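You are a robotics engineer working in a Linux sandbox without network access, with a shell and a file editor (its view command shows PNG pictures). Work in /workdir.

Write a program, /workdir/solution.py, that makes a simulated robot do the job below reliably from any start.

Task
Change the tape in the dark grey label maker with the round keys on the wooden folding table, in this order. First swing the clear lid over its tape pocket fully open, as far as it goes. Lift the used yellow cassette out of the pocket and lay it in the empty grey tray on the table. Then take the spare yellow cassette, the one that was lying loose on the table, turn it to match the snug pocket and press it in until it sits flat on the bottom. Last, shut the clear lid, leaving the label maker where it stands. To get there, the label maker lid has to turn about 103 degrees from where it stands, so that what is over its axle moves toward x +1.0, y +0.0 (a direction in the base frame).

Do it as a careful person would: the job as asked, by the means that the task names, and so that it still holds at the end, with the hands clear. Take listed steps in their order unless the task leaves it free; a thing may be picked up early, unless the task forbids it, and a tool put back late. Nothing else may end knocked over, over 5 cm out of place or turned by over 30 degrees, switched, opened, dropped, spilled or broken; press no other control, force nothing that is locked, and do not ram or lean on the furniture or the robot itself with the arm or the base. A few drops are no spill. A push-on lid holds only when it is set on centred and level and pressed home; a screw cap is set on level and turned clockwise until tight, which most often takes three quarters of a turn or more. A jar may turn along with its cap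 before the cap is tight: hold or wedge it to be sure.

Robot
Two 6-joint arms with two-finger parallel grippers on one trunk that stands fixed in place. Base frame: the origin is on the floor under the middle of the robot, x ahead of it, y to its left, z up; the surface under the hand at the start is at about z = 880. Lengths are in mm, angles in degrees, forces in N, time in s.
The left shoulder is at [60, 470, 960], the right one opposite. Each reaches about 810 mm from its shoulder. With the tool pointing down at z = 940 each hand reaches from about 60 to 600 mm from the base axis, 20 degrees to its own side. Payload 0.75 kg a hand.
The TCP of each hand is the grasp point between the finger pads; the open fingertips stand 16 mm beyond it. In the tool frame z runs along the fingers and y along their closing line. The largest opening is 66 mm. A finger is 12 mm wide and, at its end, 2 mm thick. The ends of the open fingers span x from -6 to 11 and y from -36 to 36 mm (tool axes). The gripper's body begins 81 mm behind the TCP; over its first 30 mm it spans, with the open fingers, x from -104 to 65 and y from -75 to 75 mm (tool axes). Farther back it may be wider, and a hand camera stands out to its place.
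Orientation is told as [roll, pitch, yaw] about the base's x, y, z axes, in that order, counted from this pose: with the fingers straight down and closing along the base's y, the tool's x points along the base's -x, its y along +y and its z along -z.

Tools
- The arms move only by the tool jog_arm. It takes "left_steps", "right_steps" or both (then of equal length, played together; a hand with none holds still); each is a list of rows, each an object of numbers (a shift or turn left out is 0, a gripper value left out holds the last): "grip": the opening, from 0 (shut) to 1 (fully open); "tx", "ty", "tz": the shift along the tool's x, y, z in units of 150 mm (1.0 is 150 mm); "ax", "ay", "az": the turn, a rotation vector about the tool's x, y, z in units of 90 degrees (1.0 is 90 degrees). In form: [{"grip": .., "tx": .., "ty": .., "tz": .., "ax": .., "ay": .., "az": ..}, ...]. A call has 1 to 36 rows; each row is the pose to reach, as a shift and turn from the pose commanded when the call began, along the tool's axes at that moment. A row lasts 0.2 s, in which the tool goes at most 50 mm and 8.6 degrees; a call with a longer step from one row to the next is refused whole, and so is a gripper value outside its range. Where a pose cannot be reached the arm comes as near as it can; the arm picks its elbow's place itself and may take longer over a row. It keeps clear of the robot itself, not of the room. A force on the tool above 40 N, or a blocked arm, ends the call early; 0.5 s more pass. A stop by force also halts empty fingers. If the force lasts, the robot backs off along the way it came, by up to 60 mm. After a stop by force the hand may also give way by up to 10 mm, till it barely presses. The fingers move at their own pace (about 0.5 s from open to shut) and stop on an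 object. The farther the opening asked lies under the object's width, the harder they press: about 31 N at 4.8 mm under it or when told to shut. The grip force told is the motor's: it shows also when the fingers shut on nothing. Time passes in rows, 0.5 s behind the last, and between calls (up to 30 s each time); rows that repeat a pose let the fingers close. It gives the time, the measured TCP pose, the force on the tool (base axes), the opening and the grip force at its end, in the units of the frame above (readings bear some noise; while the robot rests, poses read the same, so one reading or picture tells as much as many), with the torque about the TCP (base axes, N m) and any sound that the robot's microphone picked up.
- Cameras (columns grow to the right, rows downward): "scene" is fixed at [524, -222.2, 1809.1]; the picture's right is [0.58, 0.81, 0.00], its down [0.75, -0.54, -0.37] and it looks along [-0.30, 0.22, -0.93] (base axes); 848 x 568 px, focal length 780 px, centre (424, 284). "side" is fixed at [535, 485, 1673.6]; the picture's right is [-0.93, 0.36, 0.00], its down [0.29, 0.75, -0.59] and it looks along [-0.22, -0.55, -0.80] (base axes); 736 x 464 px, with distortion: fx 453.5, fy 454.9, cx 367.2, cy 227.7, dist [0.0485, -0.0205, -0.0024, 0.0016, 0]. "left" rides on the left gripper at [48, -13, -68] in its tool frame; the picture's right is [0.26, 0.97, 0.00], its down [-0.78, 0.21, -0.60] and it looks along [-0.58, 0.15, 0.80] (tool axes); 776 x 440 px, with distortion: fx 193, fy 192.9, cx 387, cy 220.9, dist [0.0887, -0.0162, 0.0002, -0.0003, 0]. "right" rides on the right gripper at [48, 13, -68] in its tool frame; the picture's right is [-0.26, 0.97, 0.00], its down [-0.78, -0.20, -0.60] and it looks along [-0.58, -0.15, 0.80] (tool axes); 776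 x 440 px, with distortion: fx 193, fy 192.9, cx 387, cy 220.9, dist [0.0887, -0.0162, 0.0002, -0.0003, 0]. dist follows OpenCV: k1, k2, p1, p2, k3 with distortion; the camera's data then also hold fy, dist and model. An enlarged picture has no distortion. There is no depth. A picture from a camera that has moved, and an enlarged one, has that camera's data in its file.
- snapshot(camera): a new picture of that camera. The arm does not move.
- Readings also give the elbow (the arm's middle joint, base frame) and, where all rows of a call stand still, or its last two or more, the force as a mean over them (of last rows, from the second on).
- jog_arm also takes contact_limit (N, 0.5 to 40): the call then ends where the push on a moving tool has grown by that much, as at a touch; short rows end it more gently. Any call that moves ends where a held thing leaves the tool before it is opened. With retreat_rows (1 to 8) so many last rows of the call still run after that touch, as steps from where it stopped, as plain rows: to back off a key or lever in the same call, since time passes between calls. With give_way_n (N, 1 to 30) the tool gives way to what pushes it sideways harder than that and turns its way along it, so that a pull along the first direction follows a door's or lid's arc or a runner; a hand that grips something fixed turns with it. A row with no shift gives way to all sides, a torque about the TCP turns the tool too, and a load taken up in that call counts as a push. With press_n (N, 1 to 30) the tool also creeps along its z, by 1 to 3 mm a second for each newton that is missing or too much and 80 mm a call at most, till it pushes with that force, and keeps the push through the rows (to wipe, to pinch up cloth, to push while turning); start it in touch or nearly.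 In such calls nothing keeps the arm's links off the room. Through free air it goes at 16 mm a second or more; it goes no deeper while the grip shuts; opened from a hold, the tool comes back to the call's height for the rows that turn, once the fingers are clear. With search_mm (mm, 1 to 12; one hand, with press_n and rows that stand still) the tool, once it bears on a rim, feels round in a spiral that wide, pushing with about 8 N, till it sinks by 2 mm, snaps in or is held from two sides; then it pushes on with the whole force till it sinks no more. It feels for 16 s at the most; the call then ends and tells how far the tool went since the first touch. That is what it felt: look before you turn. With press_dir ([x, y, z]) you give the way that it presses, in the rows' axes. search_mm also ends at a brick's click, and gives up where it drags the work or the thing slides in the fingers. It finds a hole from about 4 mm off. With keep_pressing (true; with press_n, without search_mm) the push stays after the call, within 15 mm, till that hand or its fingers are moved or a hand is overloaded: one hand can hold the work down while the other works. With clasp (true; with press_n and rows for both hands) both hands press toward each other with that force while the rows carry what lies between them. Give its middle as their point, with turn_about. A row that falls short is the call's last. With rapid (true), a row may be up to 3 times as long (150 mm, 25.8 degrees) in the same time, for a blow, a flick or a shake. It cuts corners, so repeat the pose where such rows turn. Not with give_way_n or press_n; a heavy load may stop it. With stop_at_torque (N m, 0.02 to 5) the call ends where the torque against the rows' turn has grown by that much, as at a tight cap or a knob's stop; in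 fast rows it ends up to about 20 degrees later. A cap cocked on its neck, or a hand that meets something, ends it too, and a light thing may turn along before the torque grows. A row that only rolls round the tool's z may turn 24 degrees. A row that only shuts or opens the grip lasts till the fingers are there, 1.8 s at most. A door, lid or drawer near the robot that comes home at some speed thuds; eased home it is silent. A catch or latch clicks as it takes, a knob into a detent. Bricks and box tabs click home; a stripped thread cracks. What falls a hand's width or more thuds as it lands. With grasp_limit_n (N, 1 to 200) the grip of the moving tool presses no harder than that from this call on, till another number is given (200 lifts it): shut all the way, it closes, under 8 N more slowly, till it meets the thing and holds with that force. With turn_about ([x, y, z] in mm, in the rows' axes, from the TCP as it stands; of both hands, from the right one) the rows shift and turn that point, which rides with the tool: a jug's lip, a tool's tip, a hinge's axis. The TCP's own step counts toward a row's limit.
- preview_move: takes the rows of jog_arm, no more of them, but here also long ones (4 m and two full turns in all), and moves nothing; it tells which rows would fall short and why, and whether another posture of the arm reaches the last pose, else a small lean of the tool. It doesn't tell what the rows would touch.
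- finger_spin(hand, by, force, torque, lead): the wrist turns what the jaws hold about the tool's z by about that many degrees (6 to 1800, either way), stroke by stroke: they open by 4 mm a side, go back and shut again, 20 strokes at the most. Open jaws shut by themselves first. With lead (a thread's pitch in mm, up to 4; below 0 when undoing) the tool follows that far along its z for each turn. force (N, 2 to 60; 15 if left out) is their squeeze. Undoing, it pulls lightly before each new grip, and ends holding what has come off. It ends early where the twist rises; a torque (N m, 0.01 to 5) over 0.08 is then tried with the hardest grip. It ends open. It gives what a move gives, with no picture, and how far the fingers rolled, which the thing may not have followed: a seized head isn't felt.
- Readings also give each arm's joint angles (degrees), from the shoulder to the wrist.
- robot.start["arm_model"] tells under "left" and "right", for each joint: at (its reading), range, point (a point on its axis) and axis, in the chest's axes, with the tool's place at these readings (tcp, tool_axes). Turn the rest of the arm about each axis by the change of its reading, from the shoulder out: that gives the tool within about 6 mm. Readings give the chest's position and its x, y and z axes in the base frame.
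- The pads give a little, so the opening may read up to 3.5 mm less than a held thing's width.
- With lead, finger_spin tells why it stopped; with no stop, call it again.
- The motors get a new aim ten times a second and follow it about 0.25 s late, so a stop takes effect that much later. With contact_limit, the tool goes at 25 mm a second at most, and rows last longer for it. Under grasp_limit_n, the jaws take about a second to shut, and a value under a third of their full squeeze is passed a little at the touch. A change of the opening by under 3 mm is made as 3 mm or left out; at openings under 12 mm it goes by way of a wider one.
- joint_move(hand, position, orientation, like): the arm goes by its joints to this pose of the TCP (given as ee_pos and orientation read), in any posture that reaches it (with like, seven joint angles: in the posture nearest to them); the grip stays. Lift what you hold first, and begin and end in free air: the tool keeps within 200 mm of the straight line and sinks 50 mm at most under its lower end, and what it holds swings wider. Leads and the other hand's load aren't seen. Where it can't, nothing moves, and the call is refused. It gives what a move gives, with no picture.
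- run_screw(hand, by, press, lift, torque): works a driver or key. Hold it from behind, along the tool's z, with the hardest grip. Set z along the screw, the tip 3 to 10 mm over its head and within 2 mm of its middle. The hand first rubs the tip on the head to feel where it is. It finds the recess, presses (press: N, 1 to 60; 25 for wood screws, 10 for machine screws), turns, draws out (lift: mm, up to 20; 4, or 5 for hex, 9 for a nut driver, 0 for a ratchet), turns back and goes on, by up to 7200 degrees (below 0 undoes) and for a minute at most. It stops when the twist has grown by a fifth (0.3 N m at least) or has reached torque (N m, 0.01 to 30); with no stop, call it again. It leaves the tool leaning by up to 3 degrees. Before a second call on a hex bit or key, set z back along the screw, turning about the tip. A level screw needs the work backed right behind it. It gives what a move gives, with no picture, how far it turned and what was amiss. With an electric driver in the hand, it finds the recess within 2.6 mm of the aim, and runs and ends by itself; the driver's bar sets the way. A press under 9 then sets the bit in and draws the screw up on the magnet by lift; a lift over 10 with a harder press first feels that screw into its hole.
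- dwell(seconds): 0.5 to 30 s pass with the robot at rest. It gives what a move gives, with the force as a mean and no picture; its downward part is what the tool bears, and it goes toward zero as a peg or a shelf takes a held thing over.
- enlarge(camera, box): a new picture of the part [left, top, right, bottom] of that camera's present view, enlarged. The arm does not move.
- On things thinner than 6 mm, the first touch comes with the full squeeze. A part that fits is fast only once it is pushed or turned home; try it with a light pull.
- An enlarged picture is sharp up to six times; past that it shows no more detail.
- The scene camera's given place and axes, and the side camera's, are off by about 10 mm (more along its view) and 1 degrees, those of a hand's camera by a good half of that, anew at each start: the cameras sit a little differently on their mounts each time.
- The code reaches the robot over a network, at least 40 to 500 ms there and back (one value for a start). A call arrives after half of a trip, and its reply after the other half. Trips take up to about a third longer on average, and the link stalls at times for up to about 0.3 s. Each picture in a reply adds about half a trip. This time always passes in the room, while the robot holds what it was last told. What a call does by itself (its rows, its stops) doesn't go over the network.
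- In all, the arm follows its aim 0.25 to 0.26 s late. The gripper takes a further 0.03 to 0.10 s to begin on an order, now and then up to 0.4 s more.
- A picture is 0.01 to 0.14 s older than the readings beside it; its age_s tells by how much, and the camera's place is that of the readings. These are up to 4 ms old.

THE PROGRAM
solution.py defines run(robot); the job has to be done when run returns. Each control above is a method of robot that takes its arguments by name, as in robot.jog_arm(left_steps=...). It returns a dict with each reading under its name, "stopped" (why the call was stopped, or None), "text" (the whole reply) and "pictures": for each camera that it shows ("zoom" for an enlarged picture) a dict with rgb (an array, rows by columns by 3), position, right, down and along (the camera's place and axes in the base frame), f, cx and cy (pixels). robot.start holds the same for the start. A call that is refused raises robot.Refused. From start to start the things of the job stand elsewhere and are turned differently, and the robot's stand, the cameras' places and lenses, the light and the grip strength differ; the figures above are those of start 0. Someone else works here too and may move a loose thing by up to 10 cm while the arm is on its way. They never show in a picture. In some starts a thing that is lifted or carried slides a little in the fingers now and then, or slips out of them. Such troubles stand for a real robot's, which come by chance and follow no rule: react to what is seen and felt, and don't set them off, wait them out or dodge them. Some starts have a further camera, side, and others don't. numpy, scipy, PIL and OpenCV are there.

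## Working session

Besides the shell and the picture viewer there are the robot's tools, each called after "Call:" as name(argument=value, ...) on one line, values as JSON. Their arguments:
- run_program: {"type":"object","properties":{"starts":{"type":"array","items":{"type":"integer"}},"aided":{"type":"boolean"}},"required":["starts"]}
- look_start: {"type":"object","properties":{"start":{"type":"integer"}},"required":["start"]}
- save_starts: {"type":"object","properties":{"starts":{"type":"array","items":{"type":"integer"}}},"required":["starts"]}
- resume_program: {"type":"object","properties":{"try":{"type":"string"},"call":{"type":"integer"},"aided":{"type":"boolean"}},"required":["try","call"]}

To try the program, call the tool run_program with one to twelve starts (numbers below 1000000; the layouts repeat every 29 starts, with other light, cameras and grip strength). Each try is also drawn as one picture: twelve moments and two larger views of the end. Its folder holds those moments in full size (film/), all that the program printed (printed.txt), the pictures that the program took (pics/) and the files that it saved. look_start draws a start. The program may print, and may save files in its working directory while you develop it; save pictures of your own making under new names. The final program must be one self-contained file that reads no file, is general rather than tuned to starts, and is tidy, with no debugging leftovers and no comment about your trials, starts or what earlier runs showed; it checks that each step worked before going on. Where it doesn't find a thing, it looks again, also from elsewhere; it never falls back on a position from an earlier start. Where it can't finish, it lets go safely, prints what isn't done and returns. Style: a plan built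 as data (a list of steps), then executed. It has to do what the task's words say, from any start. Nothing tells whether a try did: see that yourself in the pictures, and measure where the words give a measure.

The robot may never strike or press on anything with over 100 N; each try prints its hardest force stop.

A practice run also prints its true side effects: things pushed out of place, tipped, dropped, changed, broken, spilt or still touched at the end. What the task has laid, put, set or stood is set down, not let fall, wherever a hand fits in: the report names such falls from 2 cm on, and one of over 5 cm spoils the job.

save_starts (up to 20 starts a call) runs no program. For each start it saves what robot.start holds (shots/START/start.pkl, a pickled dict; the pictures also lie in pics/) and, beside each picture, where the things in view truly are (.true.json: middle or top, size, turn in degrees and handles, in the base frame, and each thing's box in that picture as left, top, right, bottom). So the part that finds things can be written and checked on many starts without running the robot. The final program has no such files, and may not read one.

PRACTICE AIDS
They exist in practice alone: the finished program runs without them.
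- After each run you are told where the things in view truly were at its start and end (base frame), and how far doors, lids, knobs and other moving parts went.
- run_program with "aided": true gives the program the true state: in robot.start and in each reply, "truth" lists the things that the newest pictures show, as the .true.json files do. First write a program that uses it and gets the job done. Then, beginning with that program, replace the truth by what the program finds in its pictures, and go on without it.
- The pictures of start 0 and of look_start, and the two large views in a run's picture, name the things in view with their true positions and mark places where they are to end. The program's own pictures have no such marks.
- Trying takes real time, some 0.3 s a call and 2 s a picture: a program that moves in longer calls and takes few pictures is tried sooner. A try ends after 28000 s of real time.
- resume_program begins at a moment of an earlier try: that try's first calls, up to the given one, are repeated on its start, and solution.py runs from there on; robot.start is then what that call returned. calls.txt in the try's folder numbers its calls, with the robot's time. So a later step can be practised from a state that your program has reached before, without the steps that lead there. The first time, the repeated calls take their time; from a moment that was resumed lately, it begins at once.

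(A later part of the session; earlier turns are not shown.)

```bash
cd /workdir/dev; wc -l p1.py p2.py p3.py harness.py; cat p1.py
```

```text
  483 p1.py
  226 p2.py
  441 p3.py
   77 harness.py
 1227 total
"""Change the tape cassette of a label maker.

Lengths are in mm and angles in degrees; poses are 4x4 frames in the base frame.
Outlines of simple shape models are fitted to the pictures. One Gaussian belief ties
the things, the camera mounts and the arms' joint offsets together, so that each look
from a hand tells where its fingertips truly are.
"""
import itertools
from collections import namedtuple

import cv2
import numpy as np
from scipy.spatial.transform import Rotation

inv, norm = np.linalg.inv, np.linalg.norm


class Failed(Exception):
    """A step could not be done."""


# ---------------------------------------------------------------- geometry

def vec(*numbers):
    return np.array(numbers, float)


def pose(shift=(0, 0, 0), turn=(0, 0, 0)):
    frame = np.eye(4)
    frame[:3, :3] = cv2.Rodrigues(np.radians(np.array(turn, float)))[0]
    frame[:3, 3] = shift
    return frame


def pose_from_axes(origin, axes):
    return pose(origin, Rotation.from_matrix(np.transpose(axes)).as_rotvec(degrees=True))


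def turn_of(frame):
    return Rotation.from_matrix(frame[:3, :3]).as_rotvec(degrees=True)


def yaw_of(frame):
    return np.degrees(np.arctan2(-frame[0, 1], frame[1, 1]))


def tilt_of(frame):
    return np.degrees(np.arccos(min(abs(frame[2, 2]), 1.0)))


def wrapped(angle, period=360):
    return (angle + period / 2) % period - period / 2


def place(frame, points):
    return np.asarray(points, float) @ frame[:3, :3].T + frame[:3, 3]


def yawed(angle):
    return pose(turn=(0, 0, angle))


def box(xs, ys, zs):
    return np.array(list(itertools.product(xs, ys, zs)), float)


def ring(x, y, radius, z):
    angles = np.radians(np.arange(0, 360, 15))
    return np.c_[x + radius * np.cos(angles), y + radius * np.sin(angles), np.full(24, z)]


def rounded_box(xs, ys, zs, radius, edge):
    """Corners of a box whose upright edges have the radius and whose rims the edge."""
    points = []
    for (x, sx), (y, sy), (z, sz) in itertools.product(*(zip(r, (-1, 1)) for r in (xs, ys, zs))):
        for up, round_ in np.radians(list(itertools.product((0, 30, 60, 90), range(0, 91, 18)))):
            out = radius - edge + edge * np.cos(up)
            points.append((x + sx * (out * np.cos(round_) - radius),
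                           y + sy * (out * np.sin(round_) - radius),
                           z + sz * edge * (np.sin(up) - 1)))
    return np.array(points)


# ---------------------------------------------------------------- belief

class Belief:
    """One Gaussian over named groups of numbers."""

    def __init__(self):
        self.slots, self.mean, self.cov = {}, np.zeros(0), np.zeros((0, 0))

    def __getitem__(self, name):
        return self.mean[self.slots[name]]

    def restart(self, name, value, spread):
        if name not in self.slots:
            self.slots[name] = len(self.mean) + np.arange(len(spread))
            self.mean, self.cov = (np.pad(a, (0, len(spread))) for a in (self.mean, self.cov))
        slot = self.slots[name]
        self.mean[slot] = value
        self.cov[slot, :] = self.cov[:, slot] = 0
        self.loosen(name, spread)

    def loosen(self, name, spread):
        slot = self.slots[name]
        self.cov[slot, slot] += np.square(spread)

    def fit(self, names, errors, prior):
        """Move the named groups to make errors() small; return their covariance."""
        slot = np.concatenate([self.slots[name] for name in names])
        weight = inv(self.cov[np.ix_(slot, slot)])
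        for _ in range(3):
            error, slopes = errors(), []
            for i in slot:
                self.mean[i] += 0.01
                slopes.append((errors() - error) / 0.01)
                self.mean[i] -= 0.01
            slopes = np.array(slopes)
            trusted = slopes / (1 + error ** 2) / max(1, len(error) / 40)
            cov = inv(weight + trusted @ slopes.T)
            self.mean[slot] -= cov @ (trusted @ error + weight @ (self.mean - prior)[slot])
        return cov

    def surprise(self, names, prior):
        """How many standard deviations the named groups lie from the prior."""
        slot = np.concatenate([self.slots[name] for name in names])
        change = (self.mean - prior)[slot]
        return np.sqrt(change @ np.linalg.solve(self.cov[np.ix_(slot, slot)], change))

    def accept(self, names, cov, prior):
        """Pass a fit on to all that is tied to the named groups."""
        slot = np.concatenate([self.slots[name] for name in names])
        before = self.cov[np.ix_(slot, slot)]
        gain = self.cov[:, slot] @ inv(before)
        self.mean = prior + gain @ (self.mean - prior)[slot]
        self.cov = self.cov + gain @ (cov - before) @ gain.T
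        self.cov = (self.cov + self.cov.T) / 2


# ---------------------------------------------------------------- pictures

def chroma(rgb, more, less):
    return 255 * (rgb[..., more] - rgb[..., less]) / (rgb[..., more] + rgb[..., less] + 30)


SHADES = {  # about 1 more inside a part of that shade than just outside it, or over
    "bright": lambda rgb: rgb.mean(-1) / 25,
    "dark": lambda rgb: -rgb.mean(-1) / 12,
    "red": lambda rgb: (rgb[..., 0] - rgb[..., 2]) / 25,
    "green": lambda rgb: (rgb[..., 1] - rgb[..., 2]) / 12,
    "grey": lambda rgb: chroma(rgb, 2, 0) / 20,
    "yellow": lambda rgb: chroma(rgb, 1, 2) / 25,
}

Part = namedtuple("Part", "shade corners")
Edges = namedtuple("Edges", "points pixels normals found")


def border(flat, corners, gap):
    """Points along the convex hull of flat, taken from corners, and their outward normals."""
    first = cv2.convexHull(np.float32(flat), returnPoints=False).ravel()
    second = np.roll(first, -1)
    ends = np.r_[0, np.cumsum(norm(corners[second] - corners[first], axis=1))]
    along = np.arange(gap / 2, ends[-1], gap)
    side = np.searchsorted(ends, along) - 1
    share = ((along - ends[side]) / (ends[side + 1] - ends[side]))[:, None]
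    first, second = first[side], second[side]
    normals = (flat[second] - flat[first])[:, ::-1] * (1, -1)
    return (corners[first] * (1 - share) + corners[second] * share,
            normals / norm(normals, axis=1, keepdims=True))


class View:
    """An enlarged picture. Its methods take points and frames in the camera's axes."""

    def __init__(self, camera, picture):
        self.camera = camera
        self.rgb = picture["rgb"].astype(np.float32)
        self.told = pose_from_axes(picture["position"], [picture[k] for k in ("right", "down", "along")])
        self.focal, self.centre = picture["f"], vec(picture["cx"], picture["cy"])

    def project(self, points):
        return points[..., :2] / np.maximum(points[..., 2:], 1.0) * self.focal + self.centre

    def sample(self, pixels):
        pixels = np.clip(pixels, -9, 9999).astype(np.float32)
        return cv2.remap(self.rgb, pixels[..., 0], pixels[..., 1], cv2.INTER_LINEAR,
                         borderValue=(np.nan,) * 3)

    def cover(self, corners):
        """Blank out a convex body that hides what lies behind it."""
        hull = cv2.convexHull(np.int32(self.project(corners)))
        mask = cv2.fillConvexPoly(np.zeros(self.rgb.shape[:2], np.uint8), hull, 1)
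        self.rgb[cv2.dilate(mask, np.ones((5, 5), np.uint8)) > 0] = np.nan

    def edges(self, parts, frame, reach, gap):
        """For each visible point of the parts' outlines, the best edge within reach."""
        out = [(np.zeros((0, 3)), np.zeros((0, 2)), np.zeros((0, 2)), np.zeros(0, bool))]
        for shade, corners in parts:
            seen = place(frame, corners)
            if seen[:, 2].min() < 5:
                continue
            points, normals = border(self.project(seen), corners, gap)
            pixels = self.project(place(frame, points))
            steps = np.linspace(-1, 1, 41) * max(reach * self.focal / seen[:, 2].mean(), 5)
            profile = SHADES[shade](self.sample(pixels[:, None] + steps[:, None] * normals[:, None]))
            half = max(2, round(1.5 / (steps[1] - steps[0])))
            fall = np.nan_to_num(profile[:, :-2 * half] - profile[:, 2 * half:], nan=-99)
            steps = steps[half:-half]
            best = np.argmax(fall * (1 - 0.4 * (steps / steps[-1]) ** 2), axis=1)
            peak = fall[np.arange(len(best)), best]
            weights = np.clip(fall - peak[:, None] / 2, 1e-9, None)
            weights *= abs(np.arange(len(steps)) - best[:, None]) <= 2 * half
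            pixels = pixels + (weights @ steps / weights.sum(1))[:, None] * normals
            found = (peak > 1) & (best > 0) & (best < len(steps) - 1)
            visible = ~np.isnan(profile[:, 16:25]).any(1)
            out.append([a[visible] for a in (points, pixels, normals, found)])
        return Edges(*map(np.concatenate, zip(*out)))

    def misses(self, edges, frame):
        """How far each outline point lies from its edge, in mm."""
        seen = place(frame, edges.points)
        return ((self.project(seen) - edges.pixels) * edges.normals).sum(1) * seen[:, 2] / self.focal

    def search(self, eye, parts, frame, radius, yaws, cell=3):
        """Slide and turn a frame over a level plane; return its best places, best first.

        Here eye, the camera's pose, and frame are in the base frame.
        """
        corners = place(frame, np.vstack([part.corners for part in parts]))
        origin = vec(*frame[:2, 3], corners[:, 2].max())
        near = round(radius / cell)
        rim = int(norm(corners - origin, axis=1).max() * 1.5 / cell) + 4
        grid = np.arange(-near - rim, near + rim + 1) * cell
        ground = origin + np.stack(np.meshgrid(grid, grid, [0], indexing="ij"), -1)[:, :, 0]
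        rgb = cv2.GaussianBlur(self.sample(self.project(place(inv(eye), ground))), (3, 3), 0.6)
        maps = {part.shade: SHADES[part.shade](rgb) for part in parts}

        def window(shade, point):
            i, j = np.clip(np.round(point / cell).astype(int), -rim, rim) + rim
            return maps[shade][i:i + 2 * near + 1, j:j + 2 * near + 1]

        def flat(points):
            rays = points - eye[:3, 3]
            return (eye[:3, 3] + rays * (origin[2] - eye[2, 3]) / rays[:, 2:] - origin)[:, :2]

        scores = np.zeros((len(yaws), 2 * near + 1, 2 * near + 1), np.float32)
        for score, yaw in zip(scores, yaws):
            for shade, corners in parts:
                corners = place(frame @ yawed(yaw), corners)
                points, normals = border(flat(corners), corners, np.ptp(corners, axis=0).max() / 7)
                for point, normal in zip(flat(points), normals):
                    step = window(shade, point - 5 * normal) - window(shade, point + 5 * normal)
                    score += np.fmin(np.fmax(step, 0), 1.5) / (1.5 * len(points) * len(parts))
        places = []
        while len(places) < 6 and scores.max() > 0.3:
            k, i, j = np.unravel_index(scores.argmax(), scores.shape)
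            places.append(pose(vec(i - near, j - near, 0) * cell) @ frame @ yawed(yaws[k]))
            scores[:, max(i - 8, 0):i + 9, max(j - 8, 0):j + 9] = 0
        return places


# ---------------------------------------------------------------- arms

JOINTS = [0, 1, 3, 4, 5, 6]
TIP = vec(3.65, 0, 16)
FULL_OPENING = 66.0
FINGERS_DOWN = pose(turn=(0, 180, 0))
STIFFNESS = vec(0.8, 3.2, 4.0, 0.3, 0.8, 0.2)  # N m a degree
# How far each joint rests from its command after turning backward, and forward.
SLACK = np.array([(0.15, 1.9, 0.85, 0.15, 0.35, 0.25), (-0.15, 0.2, -0.3, -0.15, -0.15, -0.25)])


def aim(tip, heading=0, lean=0, spin=0):
    """The tool pose with the fingertips at tip, leaning so that they point along the heading."""
    return (pose(tip) @ yawed(heading) @ pose(turn=(0, -lean, 0)) @ yawed(spin)
            @ FINGERS_DOWN @ pose(-TIP))


def raised(frame, height):
    return pose((0, 0, height)) @ frame


def fingers(width, back=-24):
    """The corners of both fingers in the tool frame, from their ends back to that z."""
    end = box((-1.34, 8.65), (0, 1.65), (16,))
    root = box((-15.56, 16.61), (3.86, 19.43), (-24,))
    finger = np.vstack([end, end + (root - end) * (16 - back) / 40]) + (0, width / 2, 0)
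    return [finger * (1, side, 1) for side in (-1, 1)]


def between(start, end, share):
    """A tool pose on the way from start to end, the fingertips on a straight line."""
    frame = start @ pose(turn=share * turn_of(inv(start) @ end))
    tip = place(start, TIP) * (1 - share) + place(end, TIP) * share
    return pose(tip - place(frame, TIP)) @ frame


class Arm:
    """One arm. Poses are true ones; its moves allow for joint offsets, sag and friction."""

    def __init__(self, robot, hand, belief):
        self.robot, self.hand, self.belief = robot, hand, belief
        model = robot.start["arm_model"][hand]
        chest = pose_from_axes(robot.start["chest position"], robot.start["chest axes"])
        self.zero, self.limits, pivots, axes = (
            np.array(model[key], float)[JOINTS] for key in ("at", "range", "point", "axis"))
        self.pivots = place(chest, pivots)
        self.axes = axes @ chest[:3, :3].T / norm(axes, axis=1, keepdims=True)
        self.tool = chest @ pose_from_axes(model["tcp"], model["tool_axes"])
        self.shoulder, self.wrist = self.pivots[1], place(inv(self.tool), self.pivots[4])
        self.side = np.sign(self.shoulder[1])
        belief.restart(hand, 0, (1, 1.5, 2, 3, 2.5, 2.5))
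        self.slack, self.drift = SLACK.copy(), np.zeros(6)
        self.opening, self.pushing, self.heard = FULL_OPENING, None, ""
        self.read(robot.start)
        self.command = self.forward(self.joints)

    def links(self, joints):
        frames = [np.eye(4)]
        for pivot, axis, angle in zip(self.pivots, self.axes, joints - self.zero):
            step = pose(turn=axis * angle)
            step[:3, 3] = pivot - step[:3, :3] @ pivot
            frames.append(frames[-1] @ step)
        return np.array(frames)

    def forward(self, joints):
        return self.links(joints)[-1] @ self.tool

    def slopes(self, joints):
        """The tool pose, and the fingertips' shift and turn for a radian of each joint."""
        links = self.links(joints)
        frame = links[-1] @ self.tool
        axes = np.einsum("nij,nj->ni", links[:-1, :3, :3], self.axes)
        pivots = np.einsum("nij,nj->ni", links[:-1, :3, :3], self.pivots) + links[:-1, :3, 3]
        return frame, np.cross(axes, place(frame, TIP) - pivots), axes

    def inverse(self, goal, joints=None):
        """The joint angles for a tool pose, or None where the arm cannot take it."""
        if joints is None:
            x, y, _ = place(goal, self.wrist) - self.shoulder
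            waist = -self.side * np.degrees(np.arctan2(y, x))
            joints = vec(waist, 20, 55, 0, 80, wrapped(waist + self.side * yaw_of(goal)))
            joints = self.solve(goal, joints)
            joints = None if joints is None else wrapped(joints)
        else:
            joints = self.solve(goal, joints)
        return joints if joints is not None and self.leeway(joints) > 0 else None

    def solve(self, goal, joints):
        for _ in range(25):
            frame, shifts, turns = self.slopes(joints)
            error = np.r_[place(goal, TIP) - place(frame, TIP), np.radians(turn_of(goal @ inv(frame))) * 200]
            if norm(error) < 0.02:
                return joints
            slopes = np.c_[shifts, turns * 200]
            step = np.degrees(np.linalg.solve(slopes @ slopes.T + 4 * np.eye(6), slopes @ error))
            joints = joints + step / max(1, abs(step).max() / 25)
        return None

    def reach(self, goal, joints=None):
        joints = self.inverse(goal, joints)
        if joints is None:
            raise Failed(f"the {self.hand} arm cannot reach the place")
        return joints

    def leeway(self, joints):
        return min((joints - self.limits[:, 0]).min(), (self.limits[:, 1] - joints).min())

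    def stretch(self, frame):
        return norm(place(frame, self.wrist) - self.shoulder)

    def above(self, frame, height):
        """A pose over the given one: straight up for 30 mm, then also toward the shoulder."""
        home = (self.shoulder - frame[:3, 3]) * (1, 1, 0)
        return pose(home / norm(home) * 0.6 * max(height - 30, 0)) @ raised(frame, height)

    def read(self, reply):
        position, angles, joints, self.width = (
            reply[f"{self.hand}_{key}"] for key in ("ee_pos", "orientation", "joint angles", "width"))
        turn = Rotation.from_euler("xyz", angles, degrees=True).as_rotvec(degrees=True)
        self.joints = np.array(joints, float)[JOINTS]
        self.told(pose(position, turn) @ FINGERS_DOWN)
        self.heard += reply.get("heard") or ""

    def told(self, frame):
        """Take the joint angles from a reading of the tool's pose, which is the finer one."""
        joints = self.solve(frame, self.joints)
        self.joints = self.joints if joints is None else joints

    @property
    def posture(self):
        return self.joints + self.belief[self.hand]

    @property
    def now(self):
        return self.forward(self.posture)

    @property
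    def tip(self):
        return place(self.now, TIP)

    def miss(self, goal):
        return self.tip - place(goal, TIP)

    def lag(self, joints):
        """How far the joints will rest from their command, going the way they drift."""
        backward, forward = self.slack.copy()
        backward[1] += (norm((place(self.forward(joints), self.wrist) - self.shoulder)[:2]) - 350) / 160
        return forward + (backward - forward) * (1 - self.drift) / 2

    def send(self, frames, **options):
        for first in range(0, len(frames), 36):
            batch, rows = frames[first:first + 36], []
            for frame in batch:
                step = inv(self.command) @ frame
                numbers = np.r_[step[:3, 3] / 150, turn_of(step) / 90, self.opening / FULL_OPENING]
                rows.append(dict(zip(("tx", "ty", "tz", "ax", "ay", "az", "grip"), numbers.tolist())))
            reply = self.robot.jog_arm(**{f"{self.hand}_steps": rows}, **options)
            self.read(reply)
            if reply["stopped"]:
                self.command, self.pushing = self.forward(self.joints - self.lag(self.joints)), None
                raise Failed(f"the {self.hand} arm was stopped: {reply['stopped']}")
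            self.command = batch[-1]

    def play(self, postures, free):
        """Go through true joint angles, one a row. In free air the miss refines the slack."""
        frames, last = [], self.command
        before = self.joints if self.pushing is None else self.pushing
        for joints in np.array(postures) - self.belief[self.hand]:
            self.drift = np.clip(self.drift + (joints - before) / 0.08, -1, 1)
            frame = self.forward(joints - self.lag(joints))
            change = inv(last) @ frame
            count = int(max(norm(change[:3, 3]) / 45, norm(turn_of(change)) / 8)) + 1
            frames += [between(last, frame, (i + 1) / count) for i in range(count)]
            last, before = frame, joints
        self.send(frames + frames[-1:])
        self.pushing = None if free else before
        if free:
            learnt = self.slack + 0.6 * np.outer((-1, 1), self.drift).clip(0) * (self.joints - before)
            self.slack = np.clip(learnt, SLACK - 1.2, SLACK + 1.2)

    def move(self, *goals, pace=12, free=True):
        """Go along straight lines through the goals, pace mm a row; free if it ends in the air."""
        joints = self.posture if self.pushing is None else self.pushing + self.belief[self.hand]
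        postures, start = [], self.forward(joints)
        for goal in goals:
            length = max(norm(place(goal, TIP) - place(start, TIP)), 3 * norm(turn_of(inv(start) @ goal)))
            count = int(length / pace) + 1
            for i in range(count):
                joints = self.reach(between(start, goal, (i + 1) / count), joints)
                postures.append(joints)
            start = goal
        self.play(postures, free)

    def settle(self, goal, within=1.3):
        """Go to a pose in free air and work off what is left of the error."""
        for _ in range(5):
            if norm(self.miss(goal)) > within:
                self.move(goal, pace=7)

    def press(self, touch, force):
        """Bear straight down with about that force where the fingertips touch at the pose."""
        start = self.posture if self.pushing is None else self.pushing + self.belief[self.hand]
        joints = self.reach(touch, start)
        joints = joints - self.slopes(joints)[1][:, 2] / 1000 * force / STIFFNESS
        self.play(np.linspace(start, joints, 9)[1:], free=False)

    def grip(self, opening, force=25):
        self.opening = opening
        self.send([self.command] * 3, grasp_limit_n=force)

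    def swing_to(self, goal):
        """Go to a pose by the joints; both ends have to be well above the table."""
        joints = self.reach(goal) - self.belief[self.hand]
        command = self.forward(joints)
        angles = Rotation.from_matrix((command @ FINGERS_DOWN)[:3, :3]).as_euler("xyz", degrees=True)
        reply = self.robot.joint_move(hand=self.hand, position=command[:3, 3].tolist(),
                                      orientation=angles.tolist(), like=np.insert(joints, 2, 0).tolist())
        self.read(reply)
        self.command, self.pushing = self.forward(self.joints) if reply["stopped"] else command, None
        if reply["stopped"]:
            raise Failed(f"the {self.hand} arm was stopped: {reply['stopped']}")
```

```bash
cd /workdir/dev; cat p2.py
```

```text
# ---------------------------------------------------------------- the things

def key(x, y, radius):
    return np.vstack([ring(x, y, radius, 40), ring(x, y, radius, 44.5), ring(x, y, radius - 1.5, 46)])


def rod(start, end, radius):
    along = vec(*end) - start
    across = np.linalg.svd(along[None])[2][1:]
    circle = ring(0, 0, radius, 0)[:, :2] @ across
    return np.vstack([circle + start, circle + end])


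# The label maker's frame lies under the middle of its pocket, with x from the keys to the hinge.
MAKER = [
    Part("bright", box((-75.9, -53.8), (-40.1, 40.1), (40.5,))),
    *(Part("bright", key(-103, y, 11.6)) for y in (-40, 0, 40)),
    Part("red", key(-138, 35, 10.5)),
    Part("green", key(-138, -35, 10.5)),
    Part("dark", box((-32, 32), (-60, 60), (40.2,))),
    Part("grey", rounded_box((-159.1, -40), (-69.2, 69.2), (0, 40), 11.5, 3)),
    Part("grey", box((-39, 39.4), (-67.4, 67.4), (4, 40.2))),
]
POCKET = pose((0, 0, 16))
HINGE = vec(42, 0, 45)
WIDE_OPEN = 105
HANDLE = vec(-70, 0, 20)  # in the lid's frame, which lies on the hinge
LID = [Part("grey", rod((-70, -20, 20), (-70, 20, 20), 4)),
       *(Part("grey", rod((-70, y, 3), (-70, y, 14), 4)) for y in (-27, 27))]
CASSETTE_SIZE = vec(44, 60, 18)
CASSETTE = [Part("yellow", rounded_box((-22, 22), (-30, 30), (0, 18), 4, 3.8))]
TRAY = [Part("grey", rounded_box((-60, 60), (-90, 90), (0, 30), 7, 1))]
TRAY_FLOOR = 7
SHAPES = {"maker": MAKER, "lid": LID, "tray": TRAY, "used": CASSETTE, "spare": CASSETTE}

# Blocks that stand on the table: x from, x to, y from, y to, height.
BLOCKS = {
    "maker": [(-159, -32, -69, 69, 40), (-149, -91, -52, 52, 46), (-130, -73, -150, -69, 10),
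              (-32, 32, -60, 60, 16), (-32, 40, -68, -60, 40), (-32, 40, 60, 68, 40),
              (32, 46, -68, 68, 45), (46, 86, -71, 71, 132)],
    "tray": [(-60, 60, -90, 90, TRAY_FLOOR), (-60, -56, -90, 90, 30), (56, 60, -90, 90, 30),
             (-60, 60, -90, -86, 30), (-60, 60, 86, 90, 30)],
}

# Spreads of a frame's shift and turn.
FIXED = 0.01
LYING = vec(30, 30, 0.3, 0.2, 0.2, 20)
TUMBLED = vec(30, 30, 25, 15, 15, 20)
HELD = vec(4, 0.7, 3, 1, 6, 1)
REACHES = (12, 8, 5, 3, 2, 1.5)


class World:
    """Frames of the arms, cameras and things, each riding on a parent, and looks at them."""

    def __init__(self, robot):
        self.robot, self.belief, self.nodes = robot, Belief(), {}
        self.arms = {hand: Arm(robot, hand, self.belief) for hand in ("left", "right")}
        self.lenses = robot.start["pictures"]
        self.put("table", None, pose((0, 0, 880)), vec(FIXED, FIXED, 5, FIXED, FIXED, FIXED))
        for camera, picture in self.lenses.items():
            if camera in self.arms:
                self.put(f"{camera} camera", camera, View(camera, picture).told, (6, 6, 6, 0.6, 0.6, 0.6))
            else:
                self.put(f"{camera} camera", None, View(camera, picture).told, (9, 9, 18, 1, 1, 1))

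    def put(self, name, parent, frame, spread):
        self.nodes[name] = parent, inv(self.frame(parent)) @ frame
        self.belief.restart(name, 0, spread)

    def frame(self, name):
        if name is None:
            return np.eye(4)
        if name in self.arms:
            return self.arms[name].now
        parent, rest = self.nodes[name]
        return self.frame(parent) @ rest @ pose(*self.belief[name].reshape(2, 3))

    def relative(self, name, to):
        return inv(self.frame(to)) @ self.frame(name)

    def chain(self, name):
        if name is None:
            return []
        return [name] + ([] if name in self.arms else self.chain(self.nodes[name][0]))

    @property
    def level(self):
        return self.frame("table")[2, 3]

    def headroom(self, points, margin=3):
        """How high points lie over the table or the block under them."""
        top = np.zeros(points.shape[:-1])
        for name in BLOCKS.keys() & self.nodes.keys():
            x, y, _ = np.moveaxis(place(inv(self.frame(name)), points), -1, 0)
            for x0, x1, y0, y1, height in BLOCKS[name]:
                over = (x > x0 - margin) & (x < x1 + margin) & (y > y0 - margin) & (y < y1 + margin)
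                top = np.maximum(top, over * height)
        return points[..., 2] - self.level - top

    def picture(self, camera, points, bare=False):
        """An enlarged picture that holds the points as far as it can, the fingers blanked."""
        lens, eye = self.lenses[camera], f"{camera} camera"
        size = vec(*lens["rgb"].shape[1::-1])
        seen = place(inv(self.frame(eye)), points)
        rays = seen[:, :2] / np.maximum(seen[:, 2:], norm(seen[:, :2], axis=1, keepdims=True) / 1.6)
        k1, k2 = lens.get("dist", (0, 0))[:2]
        square = (rays ** 2).sum(1, keepdims=True)
        pixels = rays * (1 + k1 * square + k2 * square ** 2) * lens["f"] + (lens["cx"], lens["cy"])
        pixels = np.clip(pixels, 0, size)
        half = np.clip(np.ptp(pixels, axis=0) / 2, size / 10, size / 2)
        middle = np.clip((pixels.min(0) + pixels.max(0)) / 2, half, size - half)
        reply = self.robot.enlarge(camera=camera, box=[int(n) for n in (*(middle - half), *(middle + half))])
        view = View(camera, reply["pictures"]["zoom"])
        if camera in self.arms:
            arm = self.arms[camera]
            arm.told(view.told @ inv(self.nodes[eye][1]))
            for finger in () if bare else fingers(arm.width, back=-50):
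                view.cover(place(self.relative(camera, eye), finger))
        return view

    def unhidden(self, eye, points):
        rays = self.frame(eye)[:3, 3] - points
        rays /= norm(rays, axis=1, keepdims=True)
        return (self.headroom(points + np.arange(4, 41, 4)[:, None, None] * rays, margin=1) > 0).all(0)

    def observe(self, view, name, parts, guess=None, reaches=REACHES, least=0.55, gap=2.0):
        """Fit the outlines of a thing to a view; keep the result if enough of them agree."""
        belief, eye = self.belief, f"{view.camera} camera"
        names = sorted(set(self.chain(eye) + self.chain(name)))
        prior = belief.mean.copy()
        if guess is not None:
            parent, rest = self.nodes[name]
            change = inv(self.frame(parent) @ rest) @ guess
            belief.mean[belief.slots[name]] = np.r_[change[:3, 3], turn_of(change)]
        for reach in reaches:
            edges = view.edges(parts, self.relative(name, eye), reach, gap)
            visible = np.ones(len(edges.found), bool)
            if parts is CASSETTE:
                visible = self.unhidden(eye, place(self.frame(name), edges.points))
            found = Edges(*(values[edges.found & visible] for values in edges))
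            if len(found.points) < 20:
                break
            cov = belief.fit(names, lambda: view.misses(found, self.relative(name, eye)) * 5 / reach, prior)
        else:
            seen = self.relative(name, eye)
            agreeing = abs(view.misses(found, seen)) < max(0.7, 1.2 * norm(seen[:3, 3]) / view.focal)
            if agreeing.sum() >= least * visible.sum() and belief.surprise(names, prior) < 8:
                belief.accept(names, cov, prior)
                return True
        belief.mean = prior
        return False

    def look(self, camera, name, spreads=(LYING / 20, LYING), radius=45):
        """Measure a thing again near its place, allowing it ever wider spreads."""
        parts, frame = SHAPES[name], self.frame(name)
        corners = place(frame, np.vstack([part.corners for part in parts]))
        margin = vec(radius, radius, 10) / 2 + 10
        view = self.picture(camera, box(*zip(corners.min(0) - margin, corners.max(0) + margin)))
        if camera in self.arms and camera not in self.chain(name):
            self.belief.loosen(camera, np.full(6, 0.4))
        guesses = [None]
        if radius:
            guesses += view.search(self.frame(f"{camera} camera"), parts, frame, radius, (-8, 0, 8), cell=2)
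        cov = self.belief.cov.copy()
        for spread in spreads:
            self.belief.loosen(name, spread)
            if any(self.observe(view, name, parts, guess) for guess in guesses):
                return True
        self.belief.cov = cov
        return False

    def find(self, camera, name, spreads):
        """Search all of the table within the arms' reach for a thing."""
        middle, radius = vec(420, 0, self.level), 520
        view = self.picture(camera, middle + box((-250, 300), (-radius, radius), (0,)))
        yaws = np.arange(-60, 61, 6) if name == "maker" else np.arange(-90, 90, 6)
        twins = [self.frame(other) for other in self.nodes if other != name and SHAPES.get(other) is SHAPES[name]]
        for guess in view.search(self.frame(f"{camera} camera"), SHAPES[name], pose(middle), radius, yaws):
            if (min(norm(guess[:3, 3] - arm.shoulder) for arm in self.arms.values()) > 730
                    or any(norm((guess - twin)[:2, 3]) < 35 for twin in twins)):
                continue
            self.put(name, "table", guess, LYING)
            if self.look(camera, name, spreads, radius=0):
                return True
            del self.nodes[name]
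        return False

    def calibrate(self, arm):
        """Find how a hand's camera sits, from the outlines of the hand's own fingers."""
        seen = 0
        for opening in (30, FULL_OPENING):
            arm.grip(opening)
            view = self.picture(arm.hand, place(arm.now, box((-25, 25), (-45, 45), (-15, 30))), bare=True)
            parts = [Part("dark", corners) for corners in fingers(arm.width)]
            seen += self.observe(view, arm.hand, parts, None, (14, 12, 10, 8, 6, 4, 3, 2, 1.5, 1), 0.5, 0.7)
        return seen == 2

    def lid_angle(self, camera):
        """How far the lid is open, by its handle, or None where the handle does not show."""
        maker = self.frame("maker")
        view = self.picture(camera, place(maker, box((-165, 100), (-80, 80), (0, 130))))
        self.belief.loosen("maker", LYING / 10)
        if not self.observe(view, "maker", MAKER, least=0.45):
            return None

        def support(angle):
            seen = self.relative("maker", f"{camera} camera") @ pose(HINGE, (0, angle, 0))
            edges = view.edges(LID, seen, 3, 1.5)
            return (edges.found * np.exp(-view.misses(edges, seen) ** 2)).sum() / max(len(edges.found), 40)

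        angle = max(np.arange(-2, WIDE_OPEN + 4, 0.5), key=support)
        return angle if support(angle) > 0.25 else None

    def is_bare(self, view, frame):
        """Whether a cassette at the frame would have plain table under and around it."""
        def tint(points):
            rgb = view.sample(view.project(place(inv(self.frame(f"{view.camera} camera")), points))[None])[0]
            return np.c_[chroma(rgb, 0, 1), chroma(rgb, 1, 2)]

        around = place(self.frame("maker"), box(np.arange(-190, 100, 10), (-200, -170, 100, 120), (0,)))
        spot = tint(place(frame, box(np.arange(-26, 27, 4), np.arange(-48, 49, 4), (0,))))
        odd = norm(spot - np.nanmedian(tint(around), axis=0), axis=1) > 16
        return np.isnan(spot).mean() < 0.5 and odd.mean() < 0.05
```

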